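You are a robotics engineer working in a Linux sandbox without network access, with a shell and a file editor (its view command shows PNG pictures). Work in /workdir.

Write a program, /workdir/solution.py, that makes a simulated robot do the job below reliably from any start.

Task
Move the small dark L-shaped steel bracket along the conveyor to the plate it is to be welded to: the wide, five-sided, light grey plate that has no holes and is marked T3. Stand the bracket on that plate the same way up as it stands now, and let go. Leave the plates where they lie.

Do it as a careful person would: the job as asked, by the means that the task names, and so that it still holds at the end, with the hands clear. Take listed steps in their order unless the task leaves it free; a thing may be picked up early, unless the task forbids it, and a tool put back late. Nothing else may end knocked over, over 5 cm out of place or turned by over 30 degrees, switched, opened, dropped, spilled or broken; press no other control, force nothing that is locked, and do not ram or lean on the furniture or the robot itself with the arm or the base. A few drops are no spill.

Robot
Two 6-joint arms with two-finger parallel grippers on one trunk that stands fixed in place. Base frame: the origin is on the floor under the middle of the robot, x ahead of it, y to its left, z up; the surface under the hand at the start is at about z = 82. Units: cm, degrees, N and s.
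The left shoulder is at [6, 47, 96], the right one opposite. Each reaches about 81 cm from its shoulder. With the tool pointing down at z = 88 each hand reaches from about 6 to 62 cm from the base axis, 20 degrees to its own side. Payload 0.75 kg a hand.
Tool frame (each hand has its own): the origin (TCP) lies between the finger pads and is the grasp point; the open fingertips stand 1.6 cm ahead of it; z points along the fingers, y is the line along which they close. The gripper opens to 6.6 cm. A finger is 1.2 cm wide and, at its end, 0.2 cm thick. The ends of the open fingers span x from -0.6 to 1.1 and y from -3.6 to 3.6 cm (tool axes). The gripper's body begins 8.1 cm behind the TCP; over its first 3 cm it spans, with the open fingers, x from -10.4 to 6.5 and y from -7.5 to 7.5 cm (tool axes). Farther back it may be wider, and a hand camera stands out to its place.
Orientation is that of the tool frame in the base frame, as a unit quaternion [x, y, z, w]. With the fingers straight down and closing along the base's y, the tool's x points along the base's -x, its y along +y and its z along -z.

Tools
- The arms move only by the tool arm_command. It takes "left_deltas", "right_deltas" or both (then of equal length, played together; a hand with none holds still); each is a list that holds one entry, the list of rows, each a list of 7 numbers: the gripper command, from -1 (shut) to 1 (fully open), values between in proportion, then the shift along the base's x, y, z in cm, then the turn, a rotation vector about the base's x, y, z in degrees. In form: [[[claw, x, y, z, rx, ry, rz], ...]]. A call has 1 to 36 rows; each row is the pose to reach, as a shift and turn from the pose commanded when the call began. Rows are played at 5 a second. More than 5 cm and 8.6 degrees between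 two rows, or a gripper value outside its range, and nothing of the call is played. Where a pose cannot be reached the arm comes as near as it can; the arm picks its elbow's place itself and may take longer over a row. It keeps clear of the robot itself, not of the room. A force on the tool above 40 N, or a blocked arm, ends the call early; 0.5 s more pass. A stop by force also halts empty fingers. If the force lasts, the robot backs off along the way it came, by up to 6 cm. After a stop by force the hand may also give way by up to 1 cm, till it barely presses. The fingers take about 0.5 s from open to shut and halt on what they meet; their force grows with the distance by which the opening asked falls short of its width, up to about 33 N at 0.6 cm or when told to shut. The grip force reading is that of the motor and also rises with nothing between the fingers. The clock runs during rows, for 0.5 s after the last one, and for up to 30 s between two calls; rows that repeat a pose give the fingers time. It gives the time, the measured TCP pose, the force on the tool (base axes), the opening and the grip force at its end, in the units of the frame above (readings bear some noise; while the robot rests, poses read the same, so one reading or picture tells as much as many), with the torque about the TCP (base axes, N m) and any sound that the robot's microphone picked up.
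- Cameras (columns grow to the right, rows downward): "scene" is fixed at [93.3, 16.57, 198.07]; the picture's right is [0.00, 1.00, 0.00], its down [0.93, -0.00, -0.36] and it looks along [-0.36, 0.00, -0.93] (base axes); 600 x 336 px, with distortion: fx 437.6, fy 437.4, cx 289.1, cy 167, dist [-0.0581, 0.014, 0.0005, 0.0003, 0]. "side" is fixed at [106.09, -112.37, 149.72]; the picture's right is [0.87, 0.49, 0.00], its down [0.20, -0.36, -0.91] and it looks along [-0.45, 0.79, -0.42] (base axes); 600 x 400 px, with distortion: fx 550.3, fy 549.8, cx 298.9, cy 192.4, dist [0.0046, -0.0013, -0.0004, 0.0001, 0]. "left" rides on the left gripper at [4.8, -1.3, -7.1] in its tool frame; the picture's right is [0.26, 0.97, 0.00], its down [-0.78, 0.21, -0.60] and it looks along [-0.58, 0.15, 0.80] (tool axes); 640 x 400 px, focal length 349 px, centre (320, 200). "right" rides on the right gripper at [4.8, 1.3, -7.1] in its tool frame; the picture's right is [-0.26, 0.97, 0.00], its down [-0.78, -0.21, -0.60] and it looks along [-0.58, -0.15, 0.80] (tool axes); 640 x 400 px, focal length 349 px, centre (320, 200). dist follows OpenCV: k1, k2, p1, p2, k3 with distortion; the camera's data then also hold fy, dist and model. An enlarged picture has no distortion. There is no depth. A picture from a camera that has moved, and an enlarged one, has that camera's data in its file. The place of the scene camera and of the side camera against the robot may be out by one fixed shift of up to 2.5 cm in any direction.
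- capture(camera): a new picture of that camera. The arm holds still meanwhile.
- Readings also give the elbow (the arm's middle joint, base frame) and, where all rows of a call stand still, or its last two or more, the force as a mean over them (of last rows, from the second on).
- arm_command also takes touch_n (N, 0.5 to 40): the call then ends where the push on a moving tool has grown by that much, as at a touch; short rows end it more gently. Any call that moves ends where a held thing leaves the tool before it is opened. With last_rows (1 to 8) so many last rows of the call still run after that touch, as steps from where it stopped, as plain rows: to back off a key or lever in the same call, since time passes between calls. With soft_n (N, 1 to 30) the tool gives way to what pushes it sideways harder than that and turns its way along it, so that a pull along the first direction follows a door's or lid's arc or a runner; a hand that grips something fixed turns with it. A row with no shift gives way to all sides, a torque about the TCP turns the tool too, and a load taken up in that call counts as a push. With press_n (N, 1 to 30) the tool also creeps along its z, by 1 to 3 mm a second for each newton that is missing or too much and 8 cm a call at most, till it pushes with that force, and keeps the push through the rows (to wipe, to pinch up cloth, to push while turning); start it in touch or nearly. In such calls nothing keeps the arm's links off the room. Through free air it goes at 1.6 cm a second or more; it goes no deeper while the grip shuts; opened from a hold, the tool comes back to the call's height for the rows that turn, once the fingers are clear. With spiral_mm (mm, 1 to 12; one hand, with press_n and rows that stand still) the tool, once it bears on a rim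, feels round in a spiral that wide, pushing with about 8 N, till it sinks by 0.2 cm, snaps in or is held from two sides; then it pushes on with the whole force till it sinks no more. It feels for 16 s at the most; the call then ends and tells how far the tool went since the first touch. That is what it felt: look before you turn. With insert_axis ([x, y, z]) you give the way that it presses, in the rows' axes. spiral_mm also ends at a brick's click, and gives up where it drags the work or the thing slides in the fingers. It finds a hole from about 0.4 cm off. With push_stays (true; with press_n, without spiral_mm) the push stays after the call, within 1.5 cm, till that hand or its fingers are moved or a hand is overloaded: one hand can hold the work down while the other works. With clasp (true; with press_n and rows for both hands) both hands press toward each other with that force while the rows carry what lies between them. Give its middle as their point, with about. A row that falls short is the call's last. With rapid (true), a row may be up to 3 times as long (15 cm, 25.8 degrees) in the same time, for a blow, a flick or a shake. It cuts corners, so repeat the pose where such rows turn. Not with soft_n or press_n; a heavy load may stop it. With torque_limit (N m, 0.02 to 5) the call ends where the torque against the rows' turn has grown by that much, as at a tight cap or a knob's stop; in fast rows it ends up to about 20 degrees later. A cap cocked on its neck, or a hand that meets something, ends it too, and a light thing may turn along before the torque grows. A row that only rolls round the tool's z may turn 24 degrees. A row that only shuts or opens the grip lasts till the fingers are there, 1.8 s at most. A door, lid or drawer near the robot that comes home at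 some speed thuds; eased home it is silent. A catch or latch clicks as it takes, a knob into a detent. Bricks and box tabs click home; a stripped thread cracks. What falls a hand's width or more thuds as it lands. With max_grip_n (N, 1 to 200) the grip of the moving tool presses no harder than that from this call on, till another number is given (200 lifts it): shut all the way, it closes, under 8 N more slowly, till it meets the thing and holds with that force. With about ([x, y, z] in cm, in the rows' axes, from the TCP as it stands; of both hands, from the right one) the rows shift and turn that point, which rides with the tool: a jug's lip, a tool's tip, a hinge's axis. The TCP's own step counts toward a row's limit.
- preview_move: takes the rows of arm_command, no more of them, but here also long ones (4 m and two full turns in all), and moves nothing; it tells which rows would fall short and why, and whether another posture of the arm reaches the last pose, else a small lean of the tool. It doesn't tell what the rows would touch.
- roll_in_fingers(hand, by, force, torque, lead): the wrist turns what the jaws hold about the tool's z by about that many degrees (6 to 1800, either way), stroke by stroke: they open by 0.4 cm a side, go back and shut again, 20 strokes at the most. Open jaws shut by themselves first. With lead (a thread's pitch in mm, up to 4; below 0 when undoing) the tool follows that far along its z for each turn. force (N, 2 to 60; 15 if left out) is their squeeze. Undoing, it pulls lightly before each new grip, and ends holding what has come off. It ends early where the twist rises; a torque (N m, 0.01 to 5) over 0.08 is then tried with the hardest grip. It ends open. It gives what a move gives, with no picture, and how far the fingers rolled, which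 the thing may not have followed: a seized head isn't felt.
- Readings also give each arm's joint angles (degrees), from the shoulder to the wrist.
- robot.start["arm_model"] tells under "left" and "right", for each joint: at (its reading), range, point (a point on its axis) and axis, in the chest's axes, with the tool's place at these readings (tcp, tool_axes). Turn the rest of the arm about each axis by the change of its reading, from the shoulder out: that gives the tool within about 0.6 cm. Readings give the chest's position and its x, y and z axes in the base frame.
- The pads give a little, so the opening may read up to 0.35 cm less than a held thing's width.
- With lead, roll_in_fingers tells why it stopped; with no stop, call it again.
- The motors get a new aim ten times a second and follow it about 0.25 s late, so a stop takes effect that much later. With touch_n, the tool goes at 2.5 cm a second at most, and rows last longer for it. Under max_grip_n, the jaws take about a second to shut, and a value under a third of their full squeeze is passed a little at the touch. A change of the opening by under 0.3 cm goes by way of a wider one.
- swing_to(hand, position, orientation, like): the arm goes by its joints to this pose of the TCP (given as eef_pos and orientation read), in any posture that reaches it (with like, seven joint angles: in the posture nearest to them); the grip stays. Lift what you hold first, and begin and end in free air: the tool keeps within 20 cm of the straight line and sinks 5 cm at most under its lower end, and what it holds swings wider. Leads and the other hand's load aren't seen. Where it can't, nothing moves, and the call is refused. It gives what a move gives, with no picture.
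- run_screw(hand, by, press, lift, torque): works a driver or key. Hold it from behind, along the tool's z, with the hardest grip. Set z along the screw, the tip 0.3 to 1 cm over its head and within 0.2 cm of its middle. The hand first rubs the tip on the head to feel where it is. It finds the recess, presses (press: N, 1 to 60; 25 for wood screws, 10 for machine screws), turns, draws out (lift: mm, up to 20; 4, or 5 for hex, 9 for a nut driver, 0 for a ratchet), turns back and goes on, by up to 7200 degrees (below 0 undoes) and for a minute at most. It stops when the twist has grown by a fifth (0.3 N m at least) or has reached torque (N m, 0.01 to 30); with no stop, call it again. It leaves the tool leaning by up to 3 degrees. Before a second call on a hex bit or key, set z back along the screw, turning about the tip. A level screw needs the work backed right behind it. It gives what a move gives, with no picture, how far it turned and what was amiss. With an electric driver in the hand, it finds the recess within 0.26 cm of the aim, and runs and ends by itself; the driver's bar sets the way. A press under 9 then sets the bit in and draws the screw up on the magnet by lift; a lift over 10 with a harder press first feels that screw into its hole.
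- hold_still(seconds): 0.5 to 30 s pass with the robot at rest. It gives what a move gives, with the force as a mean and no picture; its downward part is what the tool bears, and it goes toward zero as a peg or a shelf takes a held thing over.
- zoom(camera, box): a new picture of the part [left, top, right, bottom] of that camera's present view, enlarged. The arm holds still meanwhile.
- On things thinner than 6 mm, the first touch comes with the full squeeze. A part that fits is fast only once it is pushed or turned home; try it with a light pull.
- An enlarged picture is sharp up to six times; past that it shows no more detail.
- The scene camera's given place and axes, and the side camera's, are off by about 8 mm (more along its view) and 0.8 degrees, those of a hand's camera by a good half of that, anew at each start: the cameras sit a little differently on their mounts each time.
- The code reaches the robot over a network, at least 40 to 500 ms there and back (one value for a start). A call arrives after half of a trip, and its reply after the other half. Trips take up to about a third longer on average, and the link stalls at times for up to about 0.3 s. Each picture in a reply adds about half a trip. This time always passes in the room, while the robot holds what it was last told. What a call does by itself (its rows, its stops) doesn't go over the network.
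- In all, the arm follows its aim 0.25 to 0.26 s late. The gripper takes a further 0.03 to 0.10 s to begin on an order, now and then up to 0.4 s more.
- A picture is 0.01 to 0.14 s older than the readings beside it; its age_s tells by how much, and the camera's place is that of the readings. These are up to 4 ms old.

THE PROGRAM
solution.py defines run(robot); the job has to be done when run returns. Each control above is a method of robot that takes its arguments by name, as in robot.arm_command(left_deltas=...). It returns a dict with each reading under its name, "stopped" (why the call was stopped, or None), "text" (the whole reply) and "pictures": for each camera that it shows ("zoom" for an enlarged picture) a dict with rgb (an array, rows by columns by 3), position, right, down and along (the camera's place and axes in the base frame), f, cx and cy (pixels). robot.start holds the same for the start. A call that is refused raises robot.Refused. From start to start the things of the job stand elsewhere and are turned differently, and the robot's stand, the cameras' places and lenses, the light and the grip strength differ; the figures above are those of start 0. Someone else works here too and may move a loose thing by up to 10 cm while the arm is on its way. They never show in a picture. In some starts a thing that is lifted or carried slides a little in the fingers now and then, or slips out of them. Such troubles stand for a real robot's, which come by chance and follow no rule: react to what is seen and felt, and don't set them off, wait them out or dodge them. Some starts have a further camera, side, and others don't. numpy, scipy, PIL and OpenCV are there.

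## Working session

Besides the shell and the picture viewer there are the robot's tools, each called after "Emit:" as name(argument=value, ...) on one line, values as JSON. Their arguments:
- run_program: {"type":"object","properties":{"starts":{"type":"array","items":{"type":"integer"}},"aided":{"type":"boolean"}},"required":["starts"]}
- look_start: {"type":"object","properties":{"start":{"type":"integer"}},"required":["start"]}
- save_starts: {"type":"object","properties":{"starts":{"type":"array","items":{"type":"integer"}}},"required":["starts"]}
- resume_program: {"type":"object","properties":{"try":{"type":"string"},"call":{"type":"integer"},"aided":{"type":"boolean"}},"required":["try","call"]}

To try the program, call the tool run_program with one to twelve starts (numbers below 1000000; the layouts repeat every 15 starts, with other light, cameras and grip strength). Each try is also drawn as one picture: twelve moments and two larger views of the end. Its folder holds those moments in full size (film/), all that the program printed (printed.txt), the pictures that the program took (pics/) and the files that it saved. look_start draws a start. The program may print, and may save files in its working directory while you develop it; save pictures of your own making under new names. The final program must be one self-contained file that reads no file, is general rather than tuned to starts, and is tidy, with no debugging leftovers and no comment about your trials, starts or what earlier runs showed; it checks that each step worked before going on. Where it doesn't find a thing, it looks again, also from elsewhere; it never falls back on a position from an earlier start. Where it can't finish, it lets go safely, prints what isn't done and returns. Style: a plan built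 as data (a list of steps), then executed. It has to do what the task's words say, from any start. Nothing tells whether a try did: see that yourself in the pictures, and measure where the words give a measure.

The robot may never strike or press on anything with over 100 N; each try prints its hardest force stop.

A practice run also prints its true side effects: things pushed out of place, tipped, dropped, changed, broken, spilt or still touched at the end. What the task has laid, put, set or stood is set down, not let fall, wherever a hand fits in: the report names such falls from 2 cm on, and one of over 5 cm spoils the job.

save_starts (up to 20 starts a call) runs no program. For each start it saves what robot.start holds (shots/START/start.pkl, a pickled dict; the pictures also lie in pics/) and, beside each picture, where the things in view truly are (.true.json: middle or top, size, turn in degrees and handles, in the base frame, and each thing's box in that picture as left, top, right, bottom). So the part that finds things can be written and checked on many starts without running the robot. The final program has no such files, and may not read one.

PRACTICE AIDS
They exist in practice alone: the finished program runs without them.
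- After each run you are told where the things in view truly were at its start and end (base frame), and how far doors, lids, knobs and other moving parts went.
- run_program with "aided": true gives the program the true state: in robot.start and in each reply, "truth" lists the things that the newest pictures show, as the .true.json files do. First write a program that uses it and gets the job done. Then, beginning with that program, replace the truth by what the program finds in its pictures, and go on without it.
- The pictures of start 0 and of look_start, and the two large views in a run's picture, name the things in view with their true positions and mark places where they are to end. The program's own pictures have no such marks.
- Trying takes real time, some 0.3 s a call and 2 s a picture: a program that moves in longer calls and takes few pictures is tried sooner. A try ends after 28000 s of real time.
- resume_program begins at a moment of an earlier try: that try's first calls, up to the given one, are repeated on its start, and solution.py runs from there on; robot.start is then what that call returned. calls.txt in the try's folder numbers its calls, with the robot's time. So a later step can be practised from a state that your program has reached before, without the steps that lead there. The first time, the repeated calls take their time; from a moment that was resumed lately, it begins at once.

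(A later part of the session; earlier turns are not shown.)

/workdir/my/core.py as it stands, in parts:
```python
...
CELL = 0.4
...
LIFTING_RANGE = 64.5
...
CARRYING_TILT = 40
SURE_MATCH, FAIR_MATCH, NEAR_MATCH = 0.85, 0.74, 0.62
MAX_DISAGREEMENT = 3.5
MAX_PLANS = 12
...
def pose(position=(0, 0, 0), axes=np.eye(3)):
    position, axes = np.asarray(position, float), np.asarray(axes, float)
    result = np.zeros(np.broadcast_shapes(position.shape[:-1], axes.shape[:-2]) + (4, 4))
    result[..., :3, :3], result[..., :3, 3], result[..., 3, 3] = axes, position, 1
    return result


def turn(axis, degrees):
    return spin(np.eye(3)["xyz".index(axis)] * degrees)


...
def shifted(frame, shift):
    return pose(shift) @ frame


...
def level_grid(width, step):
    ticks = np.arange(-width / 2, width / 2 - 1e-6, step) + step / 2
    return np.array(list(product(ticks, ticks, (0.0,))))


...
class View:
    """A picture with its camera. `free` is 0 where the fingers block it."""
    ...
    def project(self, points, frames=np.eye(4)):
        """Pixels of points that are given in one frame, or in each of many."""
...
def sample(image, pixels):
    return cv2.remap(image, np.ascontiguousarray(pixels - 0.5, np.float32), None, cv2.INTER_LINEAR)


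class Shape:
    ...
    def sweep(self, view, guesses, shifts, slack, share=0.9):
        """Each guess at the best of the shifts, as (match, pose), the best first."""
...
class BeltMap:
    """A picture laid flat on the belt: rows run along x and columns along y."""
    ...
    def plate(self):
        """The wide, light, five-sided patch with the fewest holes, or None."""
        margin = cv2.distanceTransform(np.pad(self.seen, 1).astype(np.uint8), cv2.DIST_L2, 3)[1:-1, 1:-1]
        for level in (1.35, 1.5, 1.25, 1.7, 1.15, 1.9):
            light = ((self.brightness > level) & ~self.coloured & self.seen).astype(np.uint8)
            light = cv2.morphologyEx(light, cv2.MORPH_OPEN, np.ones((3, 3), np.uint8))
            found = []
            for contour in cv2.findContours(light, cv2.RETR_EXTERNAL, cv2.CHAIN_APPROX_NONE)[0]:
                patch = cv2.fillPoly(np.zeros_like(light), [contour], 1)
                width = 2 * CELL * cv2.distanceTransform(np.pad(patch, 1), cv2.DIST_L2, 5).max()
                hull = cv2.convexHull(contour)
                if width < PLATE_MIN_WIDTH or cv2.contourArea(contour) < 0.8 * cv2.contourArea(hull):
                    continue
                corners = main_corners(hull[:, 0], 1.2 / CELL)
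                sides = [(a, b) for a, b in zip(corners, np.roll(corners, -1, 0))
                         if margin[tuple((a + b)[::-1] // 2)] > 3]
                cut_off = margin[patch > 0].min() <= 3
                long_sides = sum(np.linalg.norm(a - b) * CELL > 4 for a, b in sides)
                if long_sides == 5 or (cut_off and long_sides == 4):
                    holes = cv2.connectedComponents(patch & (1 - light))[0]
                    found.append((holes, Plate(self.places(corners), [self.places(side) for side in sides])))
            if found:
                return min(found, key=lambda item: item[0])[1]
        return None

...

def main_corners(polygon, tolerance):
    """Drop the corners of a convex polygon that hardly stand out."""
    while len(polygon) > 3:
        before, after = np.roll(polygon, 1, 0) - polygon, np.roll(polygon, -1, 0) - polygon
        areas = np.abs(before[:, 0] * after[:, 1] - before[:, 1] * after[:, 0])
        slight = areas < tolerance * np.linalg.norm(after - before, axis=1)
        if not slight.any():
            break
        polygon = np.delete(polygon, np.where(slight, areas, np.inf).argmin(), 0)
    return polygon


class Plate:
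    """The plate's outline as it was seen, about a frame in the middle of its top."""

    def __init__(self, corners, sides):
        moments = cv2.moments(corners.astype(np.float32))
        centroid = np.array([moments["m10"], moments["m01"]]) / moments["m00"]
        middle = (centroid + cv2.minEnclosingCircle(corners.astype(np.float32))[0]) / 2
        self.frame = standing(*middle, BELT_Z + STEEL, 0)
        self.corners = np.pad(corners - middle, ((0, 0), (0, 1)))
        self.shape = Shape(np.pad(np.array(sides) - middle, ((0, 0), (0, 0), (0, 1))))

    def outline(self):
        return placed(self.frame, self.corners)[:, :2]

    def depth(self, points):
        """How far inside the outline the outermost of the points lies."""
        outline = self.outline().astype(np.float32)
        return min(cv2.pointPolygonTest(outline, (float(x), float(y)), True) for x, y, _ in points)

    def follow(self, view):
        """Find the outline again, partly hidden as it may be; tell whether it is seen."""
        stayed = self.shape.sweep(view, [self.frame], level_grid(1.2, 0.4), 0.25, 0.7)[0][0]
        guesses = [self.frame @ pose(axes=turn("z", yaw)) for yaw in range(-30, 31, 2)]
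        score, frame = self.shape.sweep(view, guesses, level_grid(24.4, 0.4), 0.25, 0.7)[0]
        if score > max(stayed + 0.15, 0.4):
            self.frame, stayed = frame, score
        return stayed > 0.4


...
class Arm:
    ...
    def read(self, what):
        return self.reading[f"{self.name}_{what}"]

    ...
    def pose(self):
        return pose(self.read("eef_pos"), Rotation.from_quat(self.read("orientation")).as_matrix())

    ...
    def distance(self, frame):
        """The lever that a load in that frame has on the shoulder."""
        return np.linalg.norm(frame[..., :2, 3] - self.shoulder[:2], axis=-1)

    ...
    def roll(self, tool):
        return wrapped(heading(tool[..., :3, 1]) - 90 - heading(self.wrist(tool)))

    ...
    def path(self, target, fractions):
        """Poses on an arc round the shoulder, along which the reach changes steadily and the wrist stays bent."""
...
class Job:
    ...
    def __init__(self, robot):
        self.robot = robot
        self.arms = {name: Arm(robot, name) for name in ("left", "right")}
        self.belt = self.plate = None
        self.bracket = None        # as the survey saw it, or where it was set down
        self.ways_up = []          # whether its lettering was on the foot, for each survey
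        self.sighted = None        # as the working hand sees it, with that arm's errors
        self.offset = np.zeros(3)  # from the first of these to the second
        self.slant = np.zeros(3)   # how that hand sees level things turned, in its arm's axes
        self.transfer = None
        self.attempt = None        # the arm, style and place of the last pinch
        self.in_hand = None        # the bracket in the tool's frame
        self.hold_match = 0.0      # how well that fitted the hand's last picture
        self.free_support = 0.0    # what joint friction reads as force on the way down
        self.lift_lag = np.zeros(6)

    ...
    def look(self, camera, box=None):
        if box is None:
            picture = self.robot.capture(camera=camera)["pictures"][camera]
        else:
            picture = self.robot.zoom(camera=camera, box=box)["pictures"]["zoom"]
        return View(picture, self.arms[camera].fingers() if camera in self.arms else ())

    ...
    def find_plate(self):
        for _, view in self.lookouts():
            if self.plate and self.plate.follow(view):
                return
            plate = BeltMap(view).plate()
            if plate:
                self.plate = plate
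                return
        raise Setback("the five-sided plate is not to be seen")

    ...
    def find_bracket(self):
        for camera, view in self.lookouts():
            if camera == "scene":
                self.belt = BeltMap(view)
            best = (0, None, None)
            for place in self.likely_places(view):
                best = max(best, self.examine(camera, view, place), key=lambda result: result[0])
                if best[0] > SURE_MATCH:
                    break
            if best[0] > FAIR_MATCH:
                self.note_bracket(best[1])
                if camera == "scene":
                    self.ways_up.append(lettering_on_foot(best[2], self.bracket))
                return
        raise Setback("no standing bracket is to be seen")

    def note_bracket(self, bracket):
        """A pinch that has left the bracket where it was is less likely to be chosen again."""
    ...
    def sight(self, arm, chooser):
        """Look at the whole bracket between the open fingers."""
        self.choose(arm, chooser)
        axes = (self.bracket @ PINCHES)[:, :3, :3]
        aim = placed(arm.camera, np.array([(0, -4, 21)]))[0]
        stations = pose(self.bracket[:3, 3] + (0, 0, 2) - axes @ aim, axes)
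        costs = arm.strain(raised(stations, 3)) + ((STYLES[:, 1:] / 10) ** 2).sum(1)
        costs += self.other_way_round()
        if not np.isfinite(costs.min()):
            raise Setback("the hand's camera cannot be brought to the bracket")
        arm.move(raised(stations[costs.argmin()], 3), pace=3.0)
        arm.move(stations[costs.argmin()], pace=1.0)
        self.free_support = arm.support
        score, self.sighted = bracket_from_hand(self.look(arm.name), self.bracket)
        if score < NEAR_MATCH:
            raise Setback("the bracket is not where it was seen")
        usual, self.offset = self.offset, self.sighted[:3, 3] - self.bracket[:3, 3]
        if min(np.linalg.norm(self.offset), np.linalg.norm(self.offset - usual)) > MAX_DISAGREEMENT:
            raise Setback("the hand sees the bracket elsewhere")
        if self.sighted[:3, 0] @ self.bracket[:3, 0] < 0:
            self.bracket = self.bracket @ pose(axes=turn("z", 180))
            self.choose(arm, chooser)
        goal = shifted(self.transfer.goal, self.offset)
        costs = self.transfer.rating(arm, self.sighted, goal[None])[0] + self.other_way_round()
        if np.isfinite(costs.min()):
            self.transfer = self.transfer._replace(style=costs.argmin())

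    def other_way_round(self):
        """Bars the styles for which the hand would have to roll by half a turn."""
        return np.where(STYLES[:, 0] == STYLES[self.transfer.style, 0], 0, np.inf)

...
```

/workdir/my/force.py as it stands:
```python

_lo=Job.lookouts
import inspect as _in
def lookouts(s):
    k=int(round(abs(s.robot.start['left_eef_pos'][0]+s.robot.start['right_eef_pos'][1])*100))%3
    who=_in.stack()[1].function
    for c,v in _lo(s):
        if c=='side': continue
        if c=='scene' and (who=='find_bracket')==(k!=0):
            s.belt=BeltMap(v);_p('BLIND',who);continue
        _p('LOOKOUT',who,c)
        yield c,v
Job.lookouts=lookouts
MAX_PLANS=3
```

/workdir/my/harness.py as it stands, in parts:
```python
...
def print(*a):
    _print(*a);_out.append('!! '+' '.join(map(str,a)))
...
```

View /workdir/my/a.png

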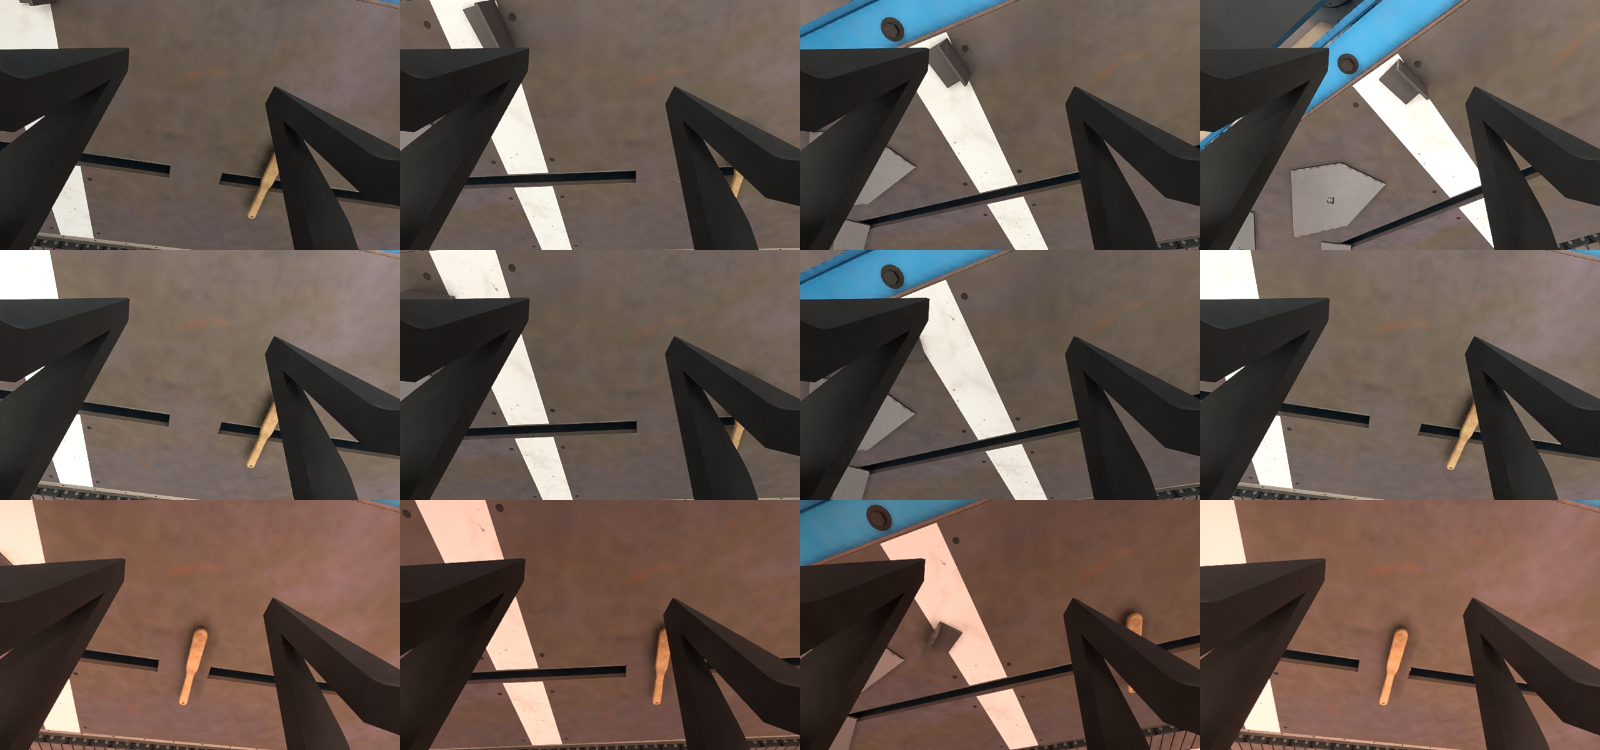

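```bash
cd /workdir && export OMP_NUM_THREADS=1 OPENBLAS_NUM_THREADS=1; grep -B16 -A12 -m1 "!! Setback" runs/017_start5/out.txt | cut -c1-130; grep -h "bracket_from_afar 0.[67]" runs/0{08,09,10,11,12,15}*/out.txt; cat > my/fol.py <<'E'
import sys,glob,pickle,numpy as np
sys.path.insert(0,'my')
from core import *
from multiprocessing import Pool
def f(d):
    st,log=pickle.load(open(d+'/calls.pkl','rb'));P=None;out={'find the plate':[],'see that the plate has not moved':[]}
    for step,n,k,r in log:
        if n=='capture' and k['camera']=='scene' and step in out:
            v=View(r['pictures']['scene'])
            if P is None:P=BeltMap(v).plate()
            stayed=P.shape.sweep(v,[P.frame],level_grid(1.2,0.4),0.25,0.7)[0][0]
            g=level_grid(24.4,0.4);g=g[np.linalg.norm(g,axis=1)>4]
            other=P.shape.sweep(v,[P.frame@pose(axes=turn('z',y)) for y in range(-30,31,2)],g,0.25,0.7)[0][0]
            out[step].append((stayed,other))
    return d[5:],[(round(float(min(a for a,b in o)),2),round(float(max(b for a,b in o)),2)) for o in out.values() if o]
R=Pool(4).map(f,sorted(sum([glob.glob('runs/%s_start*'%a) for a in sys.argv[1:]],[])))
A=np.array([r[1] for r in R if len(r[1])==2]);print(np.percentile(A.reshape(len(A),4),[0,5,50,95,100],axis=0))
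E
nproc; python3 my/fol.py 009 010 011 015
```

```text
r t=120 n=4 [39.1 2.6 89.4] lag=[-0.5 -0.6 -3.4] Fz=-11.1 w=0.58 r=47.6 F=19 D=60 b=23
HOLD 0.92 tcp [-2.6 -1.1 3.5] [41.7 1.6 88.9] y-44 t1 gap 3.1 true ([41.7, 1.6, 88.8], -45.0, 1)
carry it
r t=122 n=9 [44.6 0.2 89.] lag=[-0.6 -0.4 -0.8] Fz=-3.2 w=0.58 r=48.8 F=20 D=61 b=24
HOLD 0.92 tcp [-2.6 -1.1 3.6] [47.1 -0.9 88.4] y-45 t0 gap 2.6 true ([47.1, -0.8, 88.3], -46.0, 2)
r t=124 n=7 [50.3 -2.9 88.9] lag=[-0.7 -0.5 -1.1] Fz=-3.2 w=0.58 r=50.3 F=19 D=62 b=25
HOLD 0.88 tcp [-2.6 -1. 3.6] [52.8 -4.1 88.3] y-46 t0 gap 2.5 true ([52.8, -4.0, 88.1], -47.0, 1)
r t=127 n=8 [55.7 -6.6 88.9] lag=[-0.8 -0.4 -1.3] Fz=-2.6 w=0.58 r=51.8 F=24 D=64 b=27
HOLD 0.86 tcp [-2.6 -1.1 3.5] [58.3 -7.8 88.4] y-48 t1 gap 2.5 true ([58.2, -7.6, 88.2], -48.0, 1)
r t=130 n=8 [61.2 -11.1 89.1] lag=[-0.6 -0.3 -1.3] Fz=-3.9 w=0.58 r=53.7 F=26 D=66 b=31
HOLD 0.90 tcp [-2.6 -1. 3.5] [63.8 -12.4 88.6] y-49 t1 gap 2.7 true ([63.7, -12.2, 88.3], -50.0, 1)
r t=132 n=7 [66. -16.4 89.] lag=[-0.6 -0.2 -1.4] Fz=-4.1 w=0.58 r=55.6 F=30 D=67 b=37
HOLD 0.89 tcp [-2.6 -1. 3.5] [68.5 -17.8 88.5] y-50 t1 gap 2.7 true ([68.5, -17.6, 88.2], -51.0, 1)
see that the plate has not moved
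CHOICE 80.5 [90 40 -30] [59.5 -27.4 85.6] y-50 t0
r t=134 n=9 [64.1 -17.1 86.6] lag=[0. 0. 0.] Fz=-3.9 w=0.58 r=54.0 F=26 D=65 b=35 stopped in row 6 (right hand): the force on the 
!! Setback: could not see that the plate has not moved: stopped in row 6 (right hand): the force on the tool passed its limit at 4
r t=136 n=5 [64.1 -17. 86.5] lag=[-0. -0. -0.5] Fz=-3.9 w=0.58 r=54.1 F=25 D=65 b=36
r t=138 n=5 [64.2 -17. 86.4] lag=[-0. 0. 0.] Fz=-0.0 w=0.58 r=54.2 F=24 D=65 b=36
r t=139 n=5 [64.3 -16.9 86.4] lag=[0.2 0.1 0.5] Fz=2.7 w=0.58 r=54.2 F=10 D=66 b=35
r t=141 n=5 [64.5 -16.8 86.3] lag=[0.3 0.2 0.9] Fz=4.6 w=0.58 r=54.2 F=6 D=66 b=34
r t=142 n=5 [64.6 -16.8 86.2] lag=[0.4 0.3 1.3] Fz=6.5 w=0.59 r=54.2 F=19 D=66 b=34
r t=144 n=4 [64.7 -16.7 86.2] lag=[0.5 0.4 1.7] Fz=9.1 w=0.58 r=54.2 F=11 D=66 b=33
r t=145 n=4 [64.9 -16.6 86.2] lag=[0.7 0.5 2.2] Fz=11.4 w=0.58 r=54.2 F=14 D=66 b=32
r t=147 n=4 [64.9 -16.6 86.2] lag=[0.7 0.5 1.8] Fz=8.7 w=0.58 r=54.2 F=8 D=66 b=32
r t=149 n=3 [64.9 -16.6 86.1] lag=[0.7 0.4 1.8] Fz=0.0 w=6.58 r=54.2 F=2 D=66 b=32
r t=152 n=11 [62.2 -19. 92.9] lag=[0.6 0.6 -1.3] Fz=-3.6 w=6.58 r=52.9 F=22 D=63 b=40
move the hands clear
r t=154 n=7 [59.6 -20.1 101.] lag=[1. 0.7 -1.] Fz=-0.8 w=6.58 r=53.1 F=17 D=60 b=51
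bracket_from_afar 0.69 [74.6 22.1 85.2] y180 t1 true ([39.3, 20.7, 85.0], 70.0, 0)
bracket_from_afar 0.67 [74.6 10.6 85.] y178 t1 true ([39.3, 20.7, 85.0], 70.0, 0)
bracket_from_afar 0.74 [73.3 59.9 84.9] y89 t3 true ([39.3, 20.7, 85.0], 70.0, 0)
bracket_from_afar 0.72 [46. 10.4 84.5] y16 t1 true ([44.5, 12.4, 85.0], 17.0, 0)
bracket_from_afar 0.62 [71.1 26.6 84.9] y-180 t1 true ([58.7, 28.4, 85.0], 59.0, 0)
bracket_from_afar 0.60 [71. 15.1 85.3] y-179 t1 true ([58.7, 28.4, 85.0], 59.0, 0)
bracket_from_afar 0.70 [71.1 26.6 84.8] y180 t0 true ([51.1, 14.2, 85.0], 49.0, 0)
bracket_from_afar 0.60 [71.1 15.1 85.3] y-180 t1 true ([51.1, 14.2, 85.0], 49.0, 0)
bracket_from_afar 0.64 [76.5 63.9 84.9] y0 t1 true ([51.1, 14.2, 85.0], 49.0, 0)
bracket_from_afar 0.64 [47.9 -57.8 85.] y-144 t3 true ([39.5, 20.9, 85.0], -159.0, 0)
bracket_from_afar 0.65 [46.4 12.1 84.9] y24 t1 true ([44.8, 12.7, 85.0], 24.0, 0)
bracket_from_afar 0.66 [73.7 62.6 85.1] y0 t1 true ([36.8, 21.1, 85.0], -56.0, 0)
bracket_from_afar 0.73 [39.4 9.7 84.6] y108 t4 true ([40.4, 8.3, 85.0], -77.0, 0)
1
[[0.51  0.41  0.45  0.36 ]
 [0.682 0.426 0.559 0.41 ]
 [0.81  0.49  0.7   0.49 ]
 [0.9   0.544 0.78  0.52 ]
 [0.91  0.56  0.81  0.56 ]]
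```

```bash
cd /workdir && export OMP_NUM_THREADS=1 OPENBLAS_NUM_THREADS=1; cat > my/mkfol.py <<'E'
import sys,glob,pickle
D={}
for d in sorted(sum([glob.glob('runs/%s_start*'%a) for a in sys.argv[1:]],[])):
    st,log=pickle.load(open(d+'/calls.pkl','rb'))
    D[d[5:]]=[(step[:3],r['pictures']['scene']) for step,n,k,r in log if n=='capture' and k['camera']=='scene' and step in('find the plate','see that the plate has not moved')]
pickle.dump(D,open('my/fol.pkl','wb'))
E
python3 my/mkfol.py 008 009 010 011 015; cat > my/fol2.py <<'E'
import sys,pickle;sys.path.insert(0,'my')
from core import *
D=pickle.load(open('my/fol.pkl','rb'));R=[]
for d,L in D.items():
    v=View(L[0][1]);P=BeltMap(v).plate();R.append((P.shape.sweep(v,[P.frame],level_grid(1.2,0.4),0.25,0.7)[0][0],d,v,P))
R.sort(key=lambda r:r[0]);ims=[];print([round(float(r[0]),2) for r in R])
for s,d,v,P in R[:6]:
    px=v.project(P.corners,P.frame);c=px.mean(0).astype(int);o=c-(90,60);o=np.maximum(o,0)
    im=cv2.resize(v.rgb[o[1]:o[1]+120,o[0]:o[0]+180].astype(np.uint8),None,fx=3,fy=3)
    cv2.polylines(im,[((px-o)*3).astype(np.int32)],True,(255,0,0));cv2.putText(im,'%s %.2f'%(d,s),(5,15),0,.5,(255,255,0));ims.append(im)
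cv2.imwrite('my/a.png',np.vstack([np.hstack(ims[:3]),np.hstack(ims[3:])])[...,::-1])
E
python3 my/fol2.py
```

```text
[0.58, 0.64, 0.68, 0.71, 0.71, 0.72, 0.72, 0.73, 0.74, 0.74, 0.74, 0.74, 0.76, 0.76, 0.77, 0.78, 0.78, 0.79, 0.79, 0.8, 0.8, 0.8, 0.8, 0.8, 0.8, 0.8, 0.81, 0.81, 0.81, 0.81, 0.81, 0.81, 0.82, 0.82, 0.82, 0.83, 0.83, 0.84, 0.84, 0.84, 0.84, 0.85, 0.85, 0.85, 0.85, 0.86, 0.87, 0.87, 0.87, 0.88, 0.88, 0.89, 0.89, 0.9, 0.9, 0.9, 0.91, 0.91, 0.91, 0.92]
```

View /workdir/my/a.png

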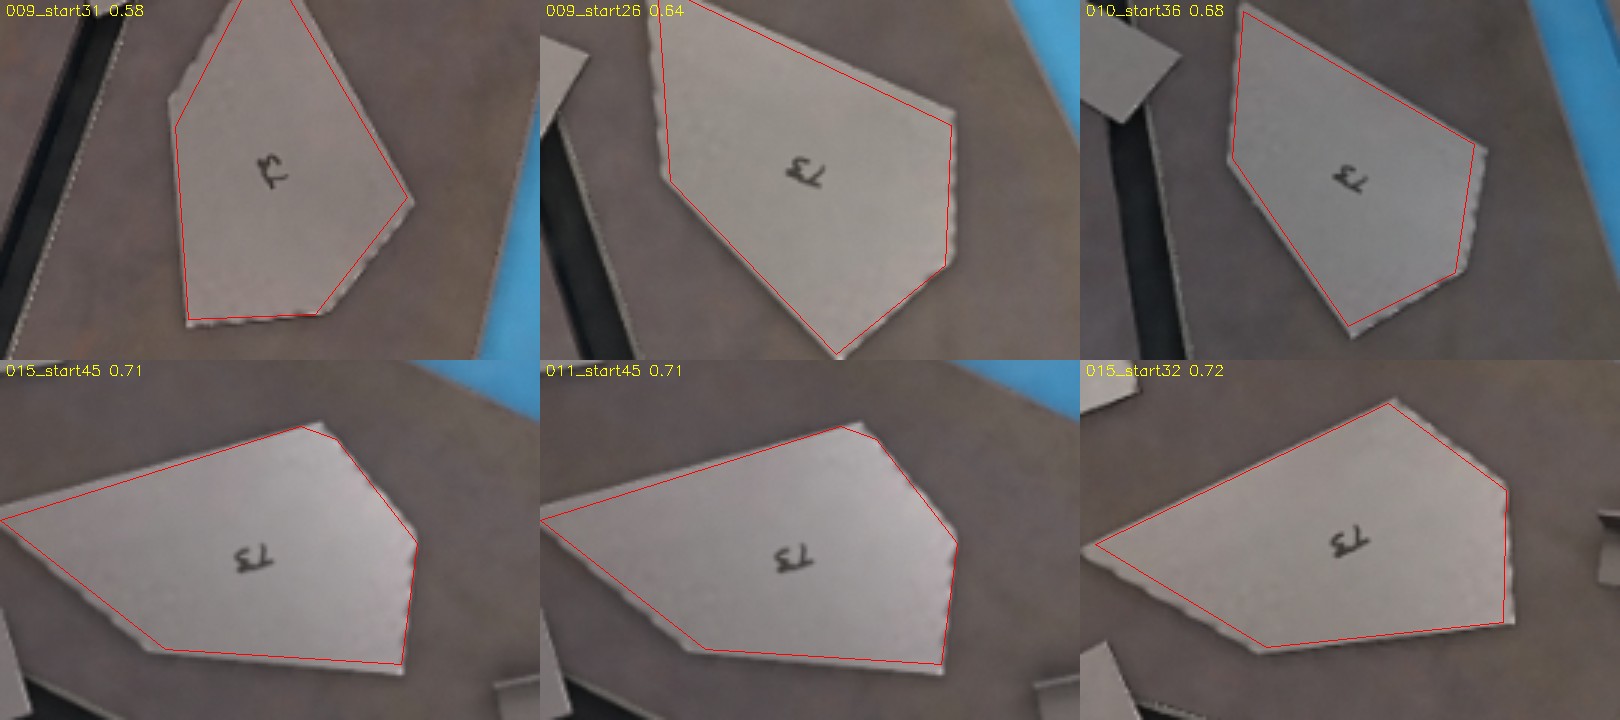

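```bash
cd /workdir && export OMP_NUM_THREADS=1 OPENBLAS_NUM_THREADS=1; cp my/core.py my/core_v4.py; python3 - <<'E'
s=open('my/core.py').read()
def rep(a,b):
    global s
    assert s.count(a)==1,(s.count(a),a)
    s=s.replace(a,b)
a=s.index("def main_corners");b=s.index("class Plate:")
s=s[:a]+'''def cross(a, b):
    return a[:, 0] * b[:, 1] - a[:, 1] * b[:, 0]


def main_corners(polygon, slight_area):
    """Sharpen a convex polygon: a side gives way to its neighbours where that adds little area."""
    polygon = polygon.astype(float)
    while len(polygon) > 3:
        sides = np.roll(polygon, -1, 0) - polygon
        before, after = np.roll(sides, 1, 0), np.roll(sides, -1, 0)
        growth = cross(sides, after) / (cross(before, after) + 1e-9)
        areas = np.where(growth > -1e-6, growth * np.abs(cross(before, sides)) / 2, np.inf)
        side = areas.argmin()
        if areas[side] > slight_area:
            break
        polygon[side] += growth[side] * before[side]
        polygon = np.delete(polygon, (side + 1) % len(polygon), 0)
    return polygon


'''+s[b:]
rep("""                corners = main_corners(hull[:, 0], 1.2 / CELL)
                sides = [(a, b) for a, b in zip(corners, np.roll(corners, -1, 0))
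                         if margin[tuple((a + b)[::-1] // 2)] > 3]
                cut_off = margin[patch > 0].min() <= 3
                long_sides = sum(np.linalg.norm(a - b) * CELL > 4 for a, b in sides)
                if long_sides == 5 or (cut_off and long_sides == 4):
""","""                corners = main_corners(hull[:, 0], 12 / CELL ** 2)
                sides = np.stack([corners, np.roll(corners, -1, 0)], 1)
                sides = sides[sample(margin, sides.mean(1)[None] + 0.5)[0] > 3]
                cut_off = margin[patch > 0].min() <= 3
                if len(sides) == 5 or (cut_off and len(sides) == 4 < len(corners)):
""")
open('my/core.py','w').write(s)
E
python3 my/fol2.py; ls shots | wc -l; cat > my/pl.py <<'E'
import sys,pickle,json,glob;sys.path.insert(0,'my')
from core import *
import core_v4
for cam in('scene','side'):
    E=[];miss=[];S=[]
    for d in sorted(glob.glob('shots/*')):
        st=pickle.load(open(d+'/start.pkl','rb'))
        if cam not in st['pictures']:continue
        t=json.load(open(glob.glob(d+'/pics/*scene*.true.json')[0]));t=t if isinstance(t,list) else t['things']
        p=[x for x in t if x['name']=='corner tab plate']
        v=View(st['pictures'][cam]);P=BeltMap(v).plate();O=core_v4.BeltMap(v).plate()
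        if P is None or O is None:miss.append((d[6:],P is None,O is None))
        if P is None or not p:continue
        E.append((round(float(np.linalg.norm(P.frame[:2,3]-p[0]['centre'][:2])),1),d[6:],len(P.corners)))
        sc=View(st['pictures']['scene'])
        S.append(P.shape.sweep(sc,[P.frame@pose(axes=turn('z',y)) for y in range(-4,5,2)],level_grid(24.4,0.4),0.25,0.7)[0][0])
    print(cam,len(E),sorted(E)[-6:],'miss',miss,np.round(np.percentile(S,[0,5,50,100]),2))
E
python3 my/pl.py
```

```text
[0.83, 0.89, 0.89, 0.89, 0.9, 0.9, 0.9, 0.9, 0.9, 0.91, 0.91, 0.91, 0.91, 0.91, 0.91, 0.91, 0.91, 0.91, 0.92, 0.92, 0.92, 0.92, 0.92, 0.92, 0.92, 0.92, 0.92, 0.92, 0.92, 0.92, 0.92, 0.92, 0.92, 0.92, 0.92, 0.92, 0.92, 0.92, 0.93, 0.93, 0.93, 0.93, 0.93, 0.93, 0.93, 0.93, 0.93, 0.93, 0.93, 0.93, 0.93, 0.93, 0.93, 0.94, 0.94, 0.94, 0.94, 0.94, 0.95, 0.95]
20
scene 20 [(2.8, '8', 5), (2.9, '17', 5), (3.1, '19', 5), (3.8, '2', 5), (4.0, '12', 5), (4.2, '15', 5)] miss [] [0.82 0.89 0.92 0.94]
side 20 [(3.2, '15', 5), (3.4, '11', 5), (4.0, '1', 5), (4.0, '13', 5), (4.7, '18', 5), (5.2, '8', 5)] miss [] [0.61 0.62 0.88 0.94]
```

View /workdir/my/a.png

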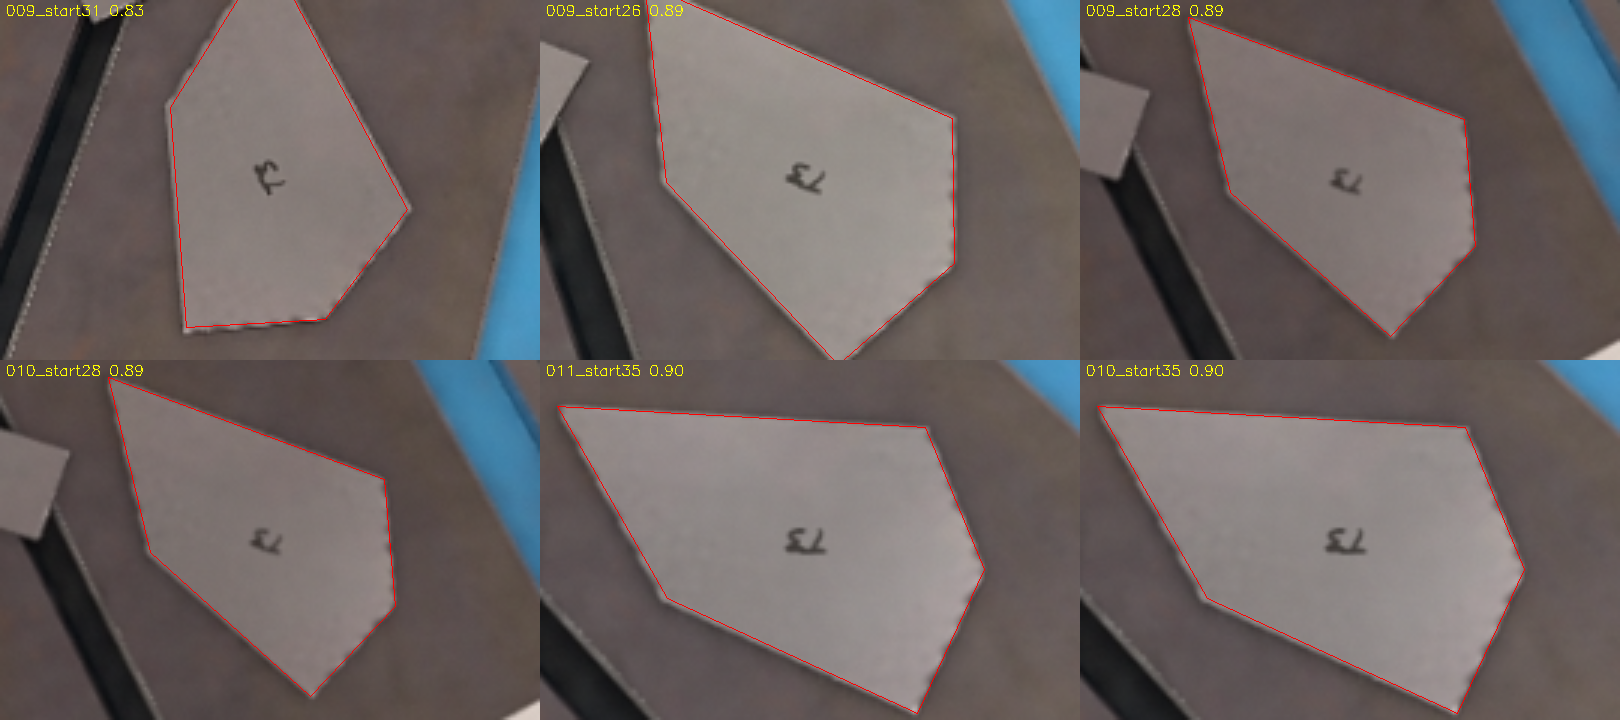

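```bash
cd /workdir && export OMP_NUM_THREADS=1 OPENBLAS_NUM_THREADS=1; sed -i 's/Pool(4).map(f,/list(map(f,/; s/\[\])))$/[]))))/' my/fol.py; python3 my/fol.py 009 010 011 015; grep -h "bracket_from_afar 0.\(7[5-9]\|8\)" runs/0{08,09,10,11,12,15}*/out.txt
```

```text
[[0.77  0.38  0.51  0.33 ]
 [0.89  0.39  0.716 0.366]
 [0.92  0.41  0.8   0.4  ]
 [0.94  0.44  0.837 0.43 ]
 [0.95  0.47  0.86  0.46 ]]
bracket_from_afar 0.80 [47.8 4.2 84.7] y16 t1 true ([46.3, 6.1, 85.0], 17.0, 0)
bracket_from_afar 0.84 [45.5 16.5 84.6] y13 t1 true ([44.1, 12.9, 85.0], 14.0, 0)
bracket_from_afar 0.85 [48.2 5. 84.7] y7 t2 true ([48.9, 4.0, 85.0], 5.0, 0)
```

```bash
cd /workdir && export OMP_NUM_THREADS=1 OPENBLAS_NUM_THREADS=1; python3 - <<'E'
s=open('my/core.py').read()
def rep(a,b,n=1):
    global s
    assert s.count(a)==n,(s.count(a),a)
    s=s.replace(a,b)
rep("SURE_MATCH, FAIR_MATCH, NEAR_MATCH = 0.85, 0.74, 0.62\n","SURE_MATCH, GOOD_MATCH, FAIR_MATCH, NEAR_MATCH = 0.85, 0.79, 0.74, 0.62\nPLATE_MATCH = 0.55\n")
rep("if score > max(stayed + 0.15, 0.4):","if score > max(stayed + 0.15, PLATE_MATCH):")
rep("return stayed > 0.4\n","return stayed > PLATE_MATCH\n")
rep("""        for _, view in self.lookouts():
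            if self.plate and self.plate.follow(view):
                return
            plate = BeltMap(view).plate()
            if plate:
                self.plate = plate
                return
""",'''        """Whichever camera finds the plate, the scene camera keeps track of it from then on."""
        scene = self.look("scene")
        self.belt = BeltMap(scene)
        if self.plate and self.plate.follow(scene):
            return
        for camera, view in self.lookouts():
            plate = BeltMap(view).plate()
            if plate and (camera not in self.arms or self.arms[camera].distance(plate.frame) < LIFTING_RANGE + 10):
                plate.follow(scene)
                self.plate = plate
                return
''')
rep("""            if camera == "scene":
                self.belt = BeltMap(view)
            best =""","""            best =""")
rep("""            if best[0] > FAIR_MATCH:
                self.note_bracket(best[1])
                if camera == "scene":
""","""            if best[0] > GOOD_MATCH:
                self.note_bracket(best[1])
                self.seen_by = camera
                if camera == "scene":
""")
rep("""        self.ways_up = []   ""","""        self.seen_by = None        # the camera of that survey
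        self.ways_up = []   """)
rep("self.offset = np.zeros(3)  # from the first of these to the second","self.offset = np.zeros(3)  # from the surveyed place to the sighted one")
rep("""        goal = shifted(self.transfer.goal, self.offset)
        costs = self.transfer.rating(arm, self.sighted, goal[None])[0]""","""        costs = self.transfer.rating(arm, self.sighted, self.goal_for_hand()[None])[0]""")
rep("""        goal = shifted(self.transfer.goal, self.offset)
""","""        goal = self.goal_for_hand()
""")
rep("""    def other_way_round(self):
""",'''    def goal_for_hand(self):
        """The goal where the working hand would see it, which differs from the scene camera's view."""
        return shifted(self.transfer.goal, self.offset) if self.seen_by == "scene" else self.transfer.goal

    def other_way_round(self):
''')
open('my/core.py','w').write(s)
E
sed -i 's/MAX_PLANS=3/MAX_PLANS=7/' my/force.py; cat my/core.py my/harness.py my/force.py > solution.py && python3 -c "import solution"
```

```text
(no output)
```

Emit:
run_program(starts=[0,2,5,9,7,12,10,13], aided=true)

```text
start 0: the program ran to its end; ended at 262 s after 208 calls; force stops 0; side effects: none; picture: runs/018_start0/film.png
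truly, at the start (base frame, cm): angle cleat middle [56.0, 7.6, 85.0], turned 38.0 degrees; corner tab plate middle [59.7, -25.5, 82.3], turned -49.0 degrees; wire brush middle [74.5, 50.5, 84.0], turned 180.0 degrees
truly, at the end (base frame, cm): angle cleat middle [58.9, -22.9, 85.6], turned -43.0 degrees; corner tab plate middle [59.7, -25.5, 82.3], turned -49.0 degrees; narrow bright flat bar middle [57.4, -71.4, 82.3], turned 126.0 degrees
Done: the bracket stands on the plate and the hands are clear.

start 2: the program ran to its end; ended at 238 s after 205 calls; force stops 0; side effects: none; picture: runs/018_start2/film.png
truly, at the start (base frame, cm): angle cleat middle [55.2, 4.4, 85.0], turned 8.0 degrees; corner tab plate middle [64.7, -25.5, 82.3], turned -49.0 degrees
truly, at the end (base frame, cm): angle cleat middle [60.9, -23.3, 85.6], turned -50.0 degrees; corner tab plate middle [64.7, -25.5, 82.3], turned -49.0 degrees; narrow bright flat bar middle [62.4, -71.4, 82.3], turned 126.0 degrees
Done: the bracket stands on the plate and the hands are clear.

start 5: the program ran to its end; ended at 150 s after 103 calls; force stops 0; side effects: none; picture: runs/018_start5/film.png
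truly, at the start (base frame, cm): angle cleat middle [37.5, 15.5, 85.0], turned -80.0 degrees; corner tab plate middle [59.7, -25.5, 82.3], turned -49.0 degrees
truly, at the end (base frame, cm): angle cleat middle [55.6, -27.0, 85.6], turned -50.0 degrees; corner tab plate middle [59.7, -25.5, 82.3], turned -49.0 degrees; narrow bright flat bar middle [57.4, -71.4, 82.3], turned 126.0 degrees
Done: the bracket stands on the plate and the hands are clear.

start 9: the program ran to its end; ended at 208 s after 125 calls; force stops 0; side effects: none; picture: runs/018_start9/film.png
truly, at the start (base frame, cm): angle cleat middle [36.9, 14.3, 85.0], turned -49.0 degrees; corner tab plate middle [59.7, -30.5, 82.3], turned -49.0 degrees
truly, at the end (base frame, cm): angle cleat middle [56.3, -29.4, 85.6], turned -59.0 degrees; corner tab plate middle [59.7, -30.5, 82.3], turned -49.0 degrees; narrow bright flat bar middle [57.4, -76.4, 82.3], turned 126.0 degrees
Setback: could not look at the bracket from the left hand: the hand sees the bracket elsewhere
Setback: could not straddle its upright leg: the bracket is no longer under the hand
Done: the bracket stands on the plate and the hands are clear.

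start 7: the program ran to its end; ended at 266 s after 263 calls; force stops 0; side effects: none; picture: runs/018_start7/film.png
truly, at the start (base frame, cm): angle cleat middle [39.5, 20.9, 85.0], turned -159.0 degrees; corner tab plate middle [59.7, -30.5, 82.3], turned -49.0 degrees
truly, at the end (base frame, cm): angle cleat middle [57.9, -29.4, 85.6], turned -53.0 degrees; corner tab plate middle [59.7, -30.5, 82.3], turned -49.0 degrees; narrow bright flat bar middle [57.4, -76.4, 82.3], turned 126.0 degrees
Setback: could not look at the bracket from the right hand: the hand sees the bracket elsewhere
Done: the bracket stands on the plate and the hands are clear.

start 12: the program ran to its end; ended at 229 s after 225 calls; force stops 0; side effects: none; picture: runs/018_start12/film.png
truly, at the start (base frame, cm): angle cleat middle [48.0, 33.0, 85.0], turned -41.0 degrees; corner tab plate middle [59.7, -25.5, 82.3], turned -49.0 degrees
truly, at the end (base frame, cm): angle cleat middle [56.5, -22.5, 85.6], turned -36.0 degrees; corner tab plate middle [59.7, -25.5, 82.3], turned -49.0 degrees; narrow bright flat bar middle [57.4, -71.4, 82.3], turned 126.0 degrees
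Setback: could not straddle its upright leg: the bracket is no longer under the hand
Done: the bracket stands on the plate and the hands are clear.

start 10: the program ran to its end; ended at 189 s after 209 calls; force stops 0; side effects: none; picture: runs/018_start10/film.png
truly, at the start (base frame, cm): angle cleat middle [54.6, 11.7, 85.0], turned -17.0 degrees; corner tab plate middle [59.7, -25.5, 82.3], turned -49.0 degrees; wire brush middle [74.5, 62.1, 84.0], turned 180.0 degrees
truly, at the end (base frame, cm): angle cleat middle [57.3, -25.1, 85.6], turned -44.0 degrees; corner tab plate middle [59.7, -25.5, 82.3], turned -49.0 degrees; narrow bright flat bar middle [57.4, -71.4, 82.3], turned 126.0 degrees
Done: the bracket stands on the plate and the hands are clear.

start 13: the program ran to its end; ended at 217 s after 199 calls; force stops 0; side effects: none; picture: runs/018_start13/film.png
truly, at the start (base frame, cm): angle cleat middle [35.4, 26.9, 85.0], turned -113.0 degrees; corner tab plate middle [59.7, -25.5, 82.3], turned -49.0 degrees
truly, at the end (base frame, cm): angle cleat middle [59.3, -25.0, 85.6], turned -50.0 degrees; corner tab plate middle [59.7, -25.5, 82.3], turned -49.0 degrees; narrow bright flat bar middle [57.4, -71.4, 82.3], turned 126.0 degrees
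Done: the bracket stands on the plate and the hands are clear.
```

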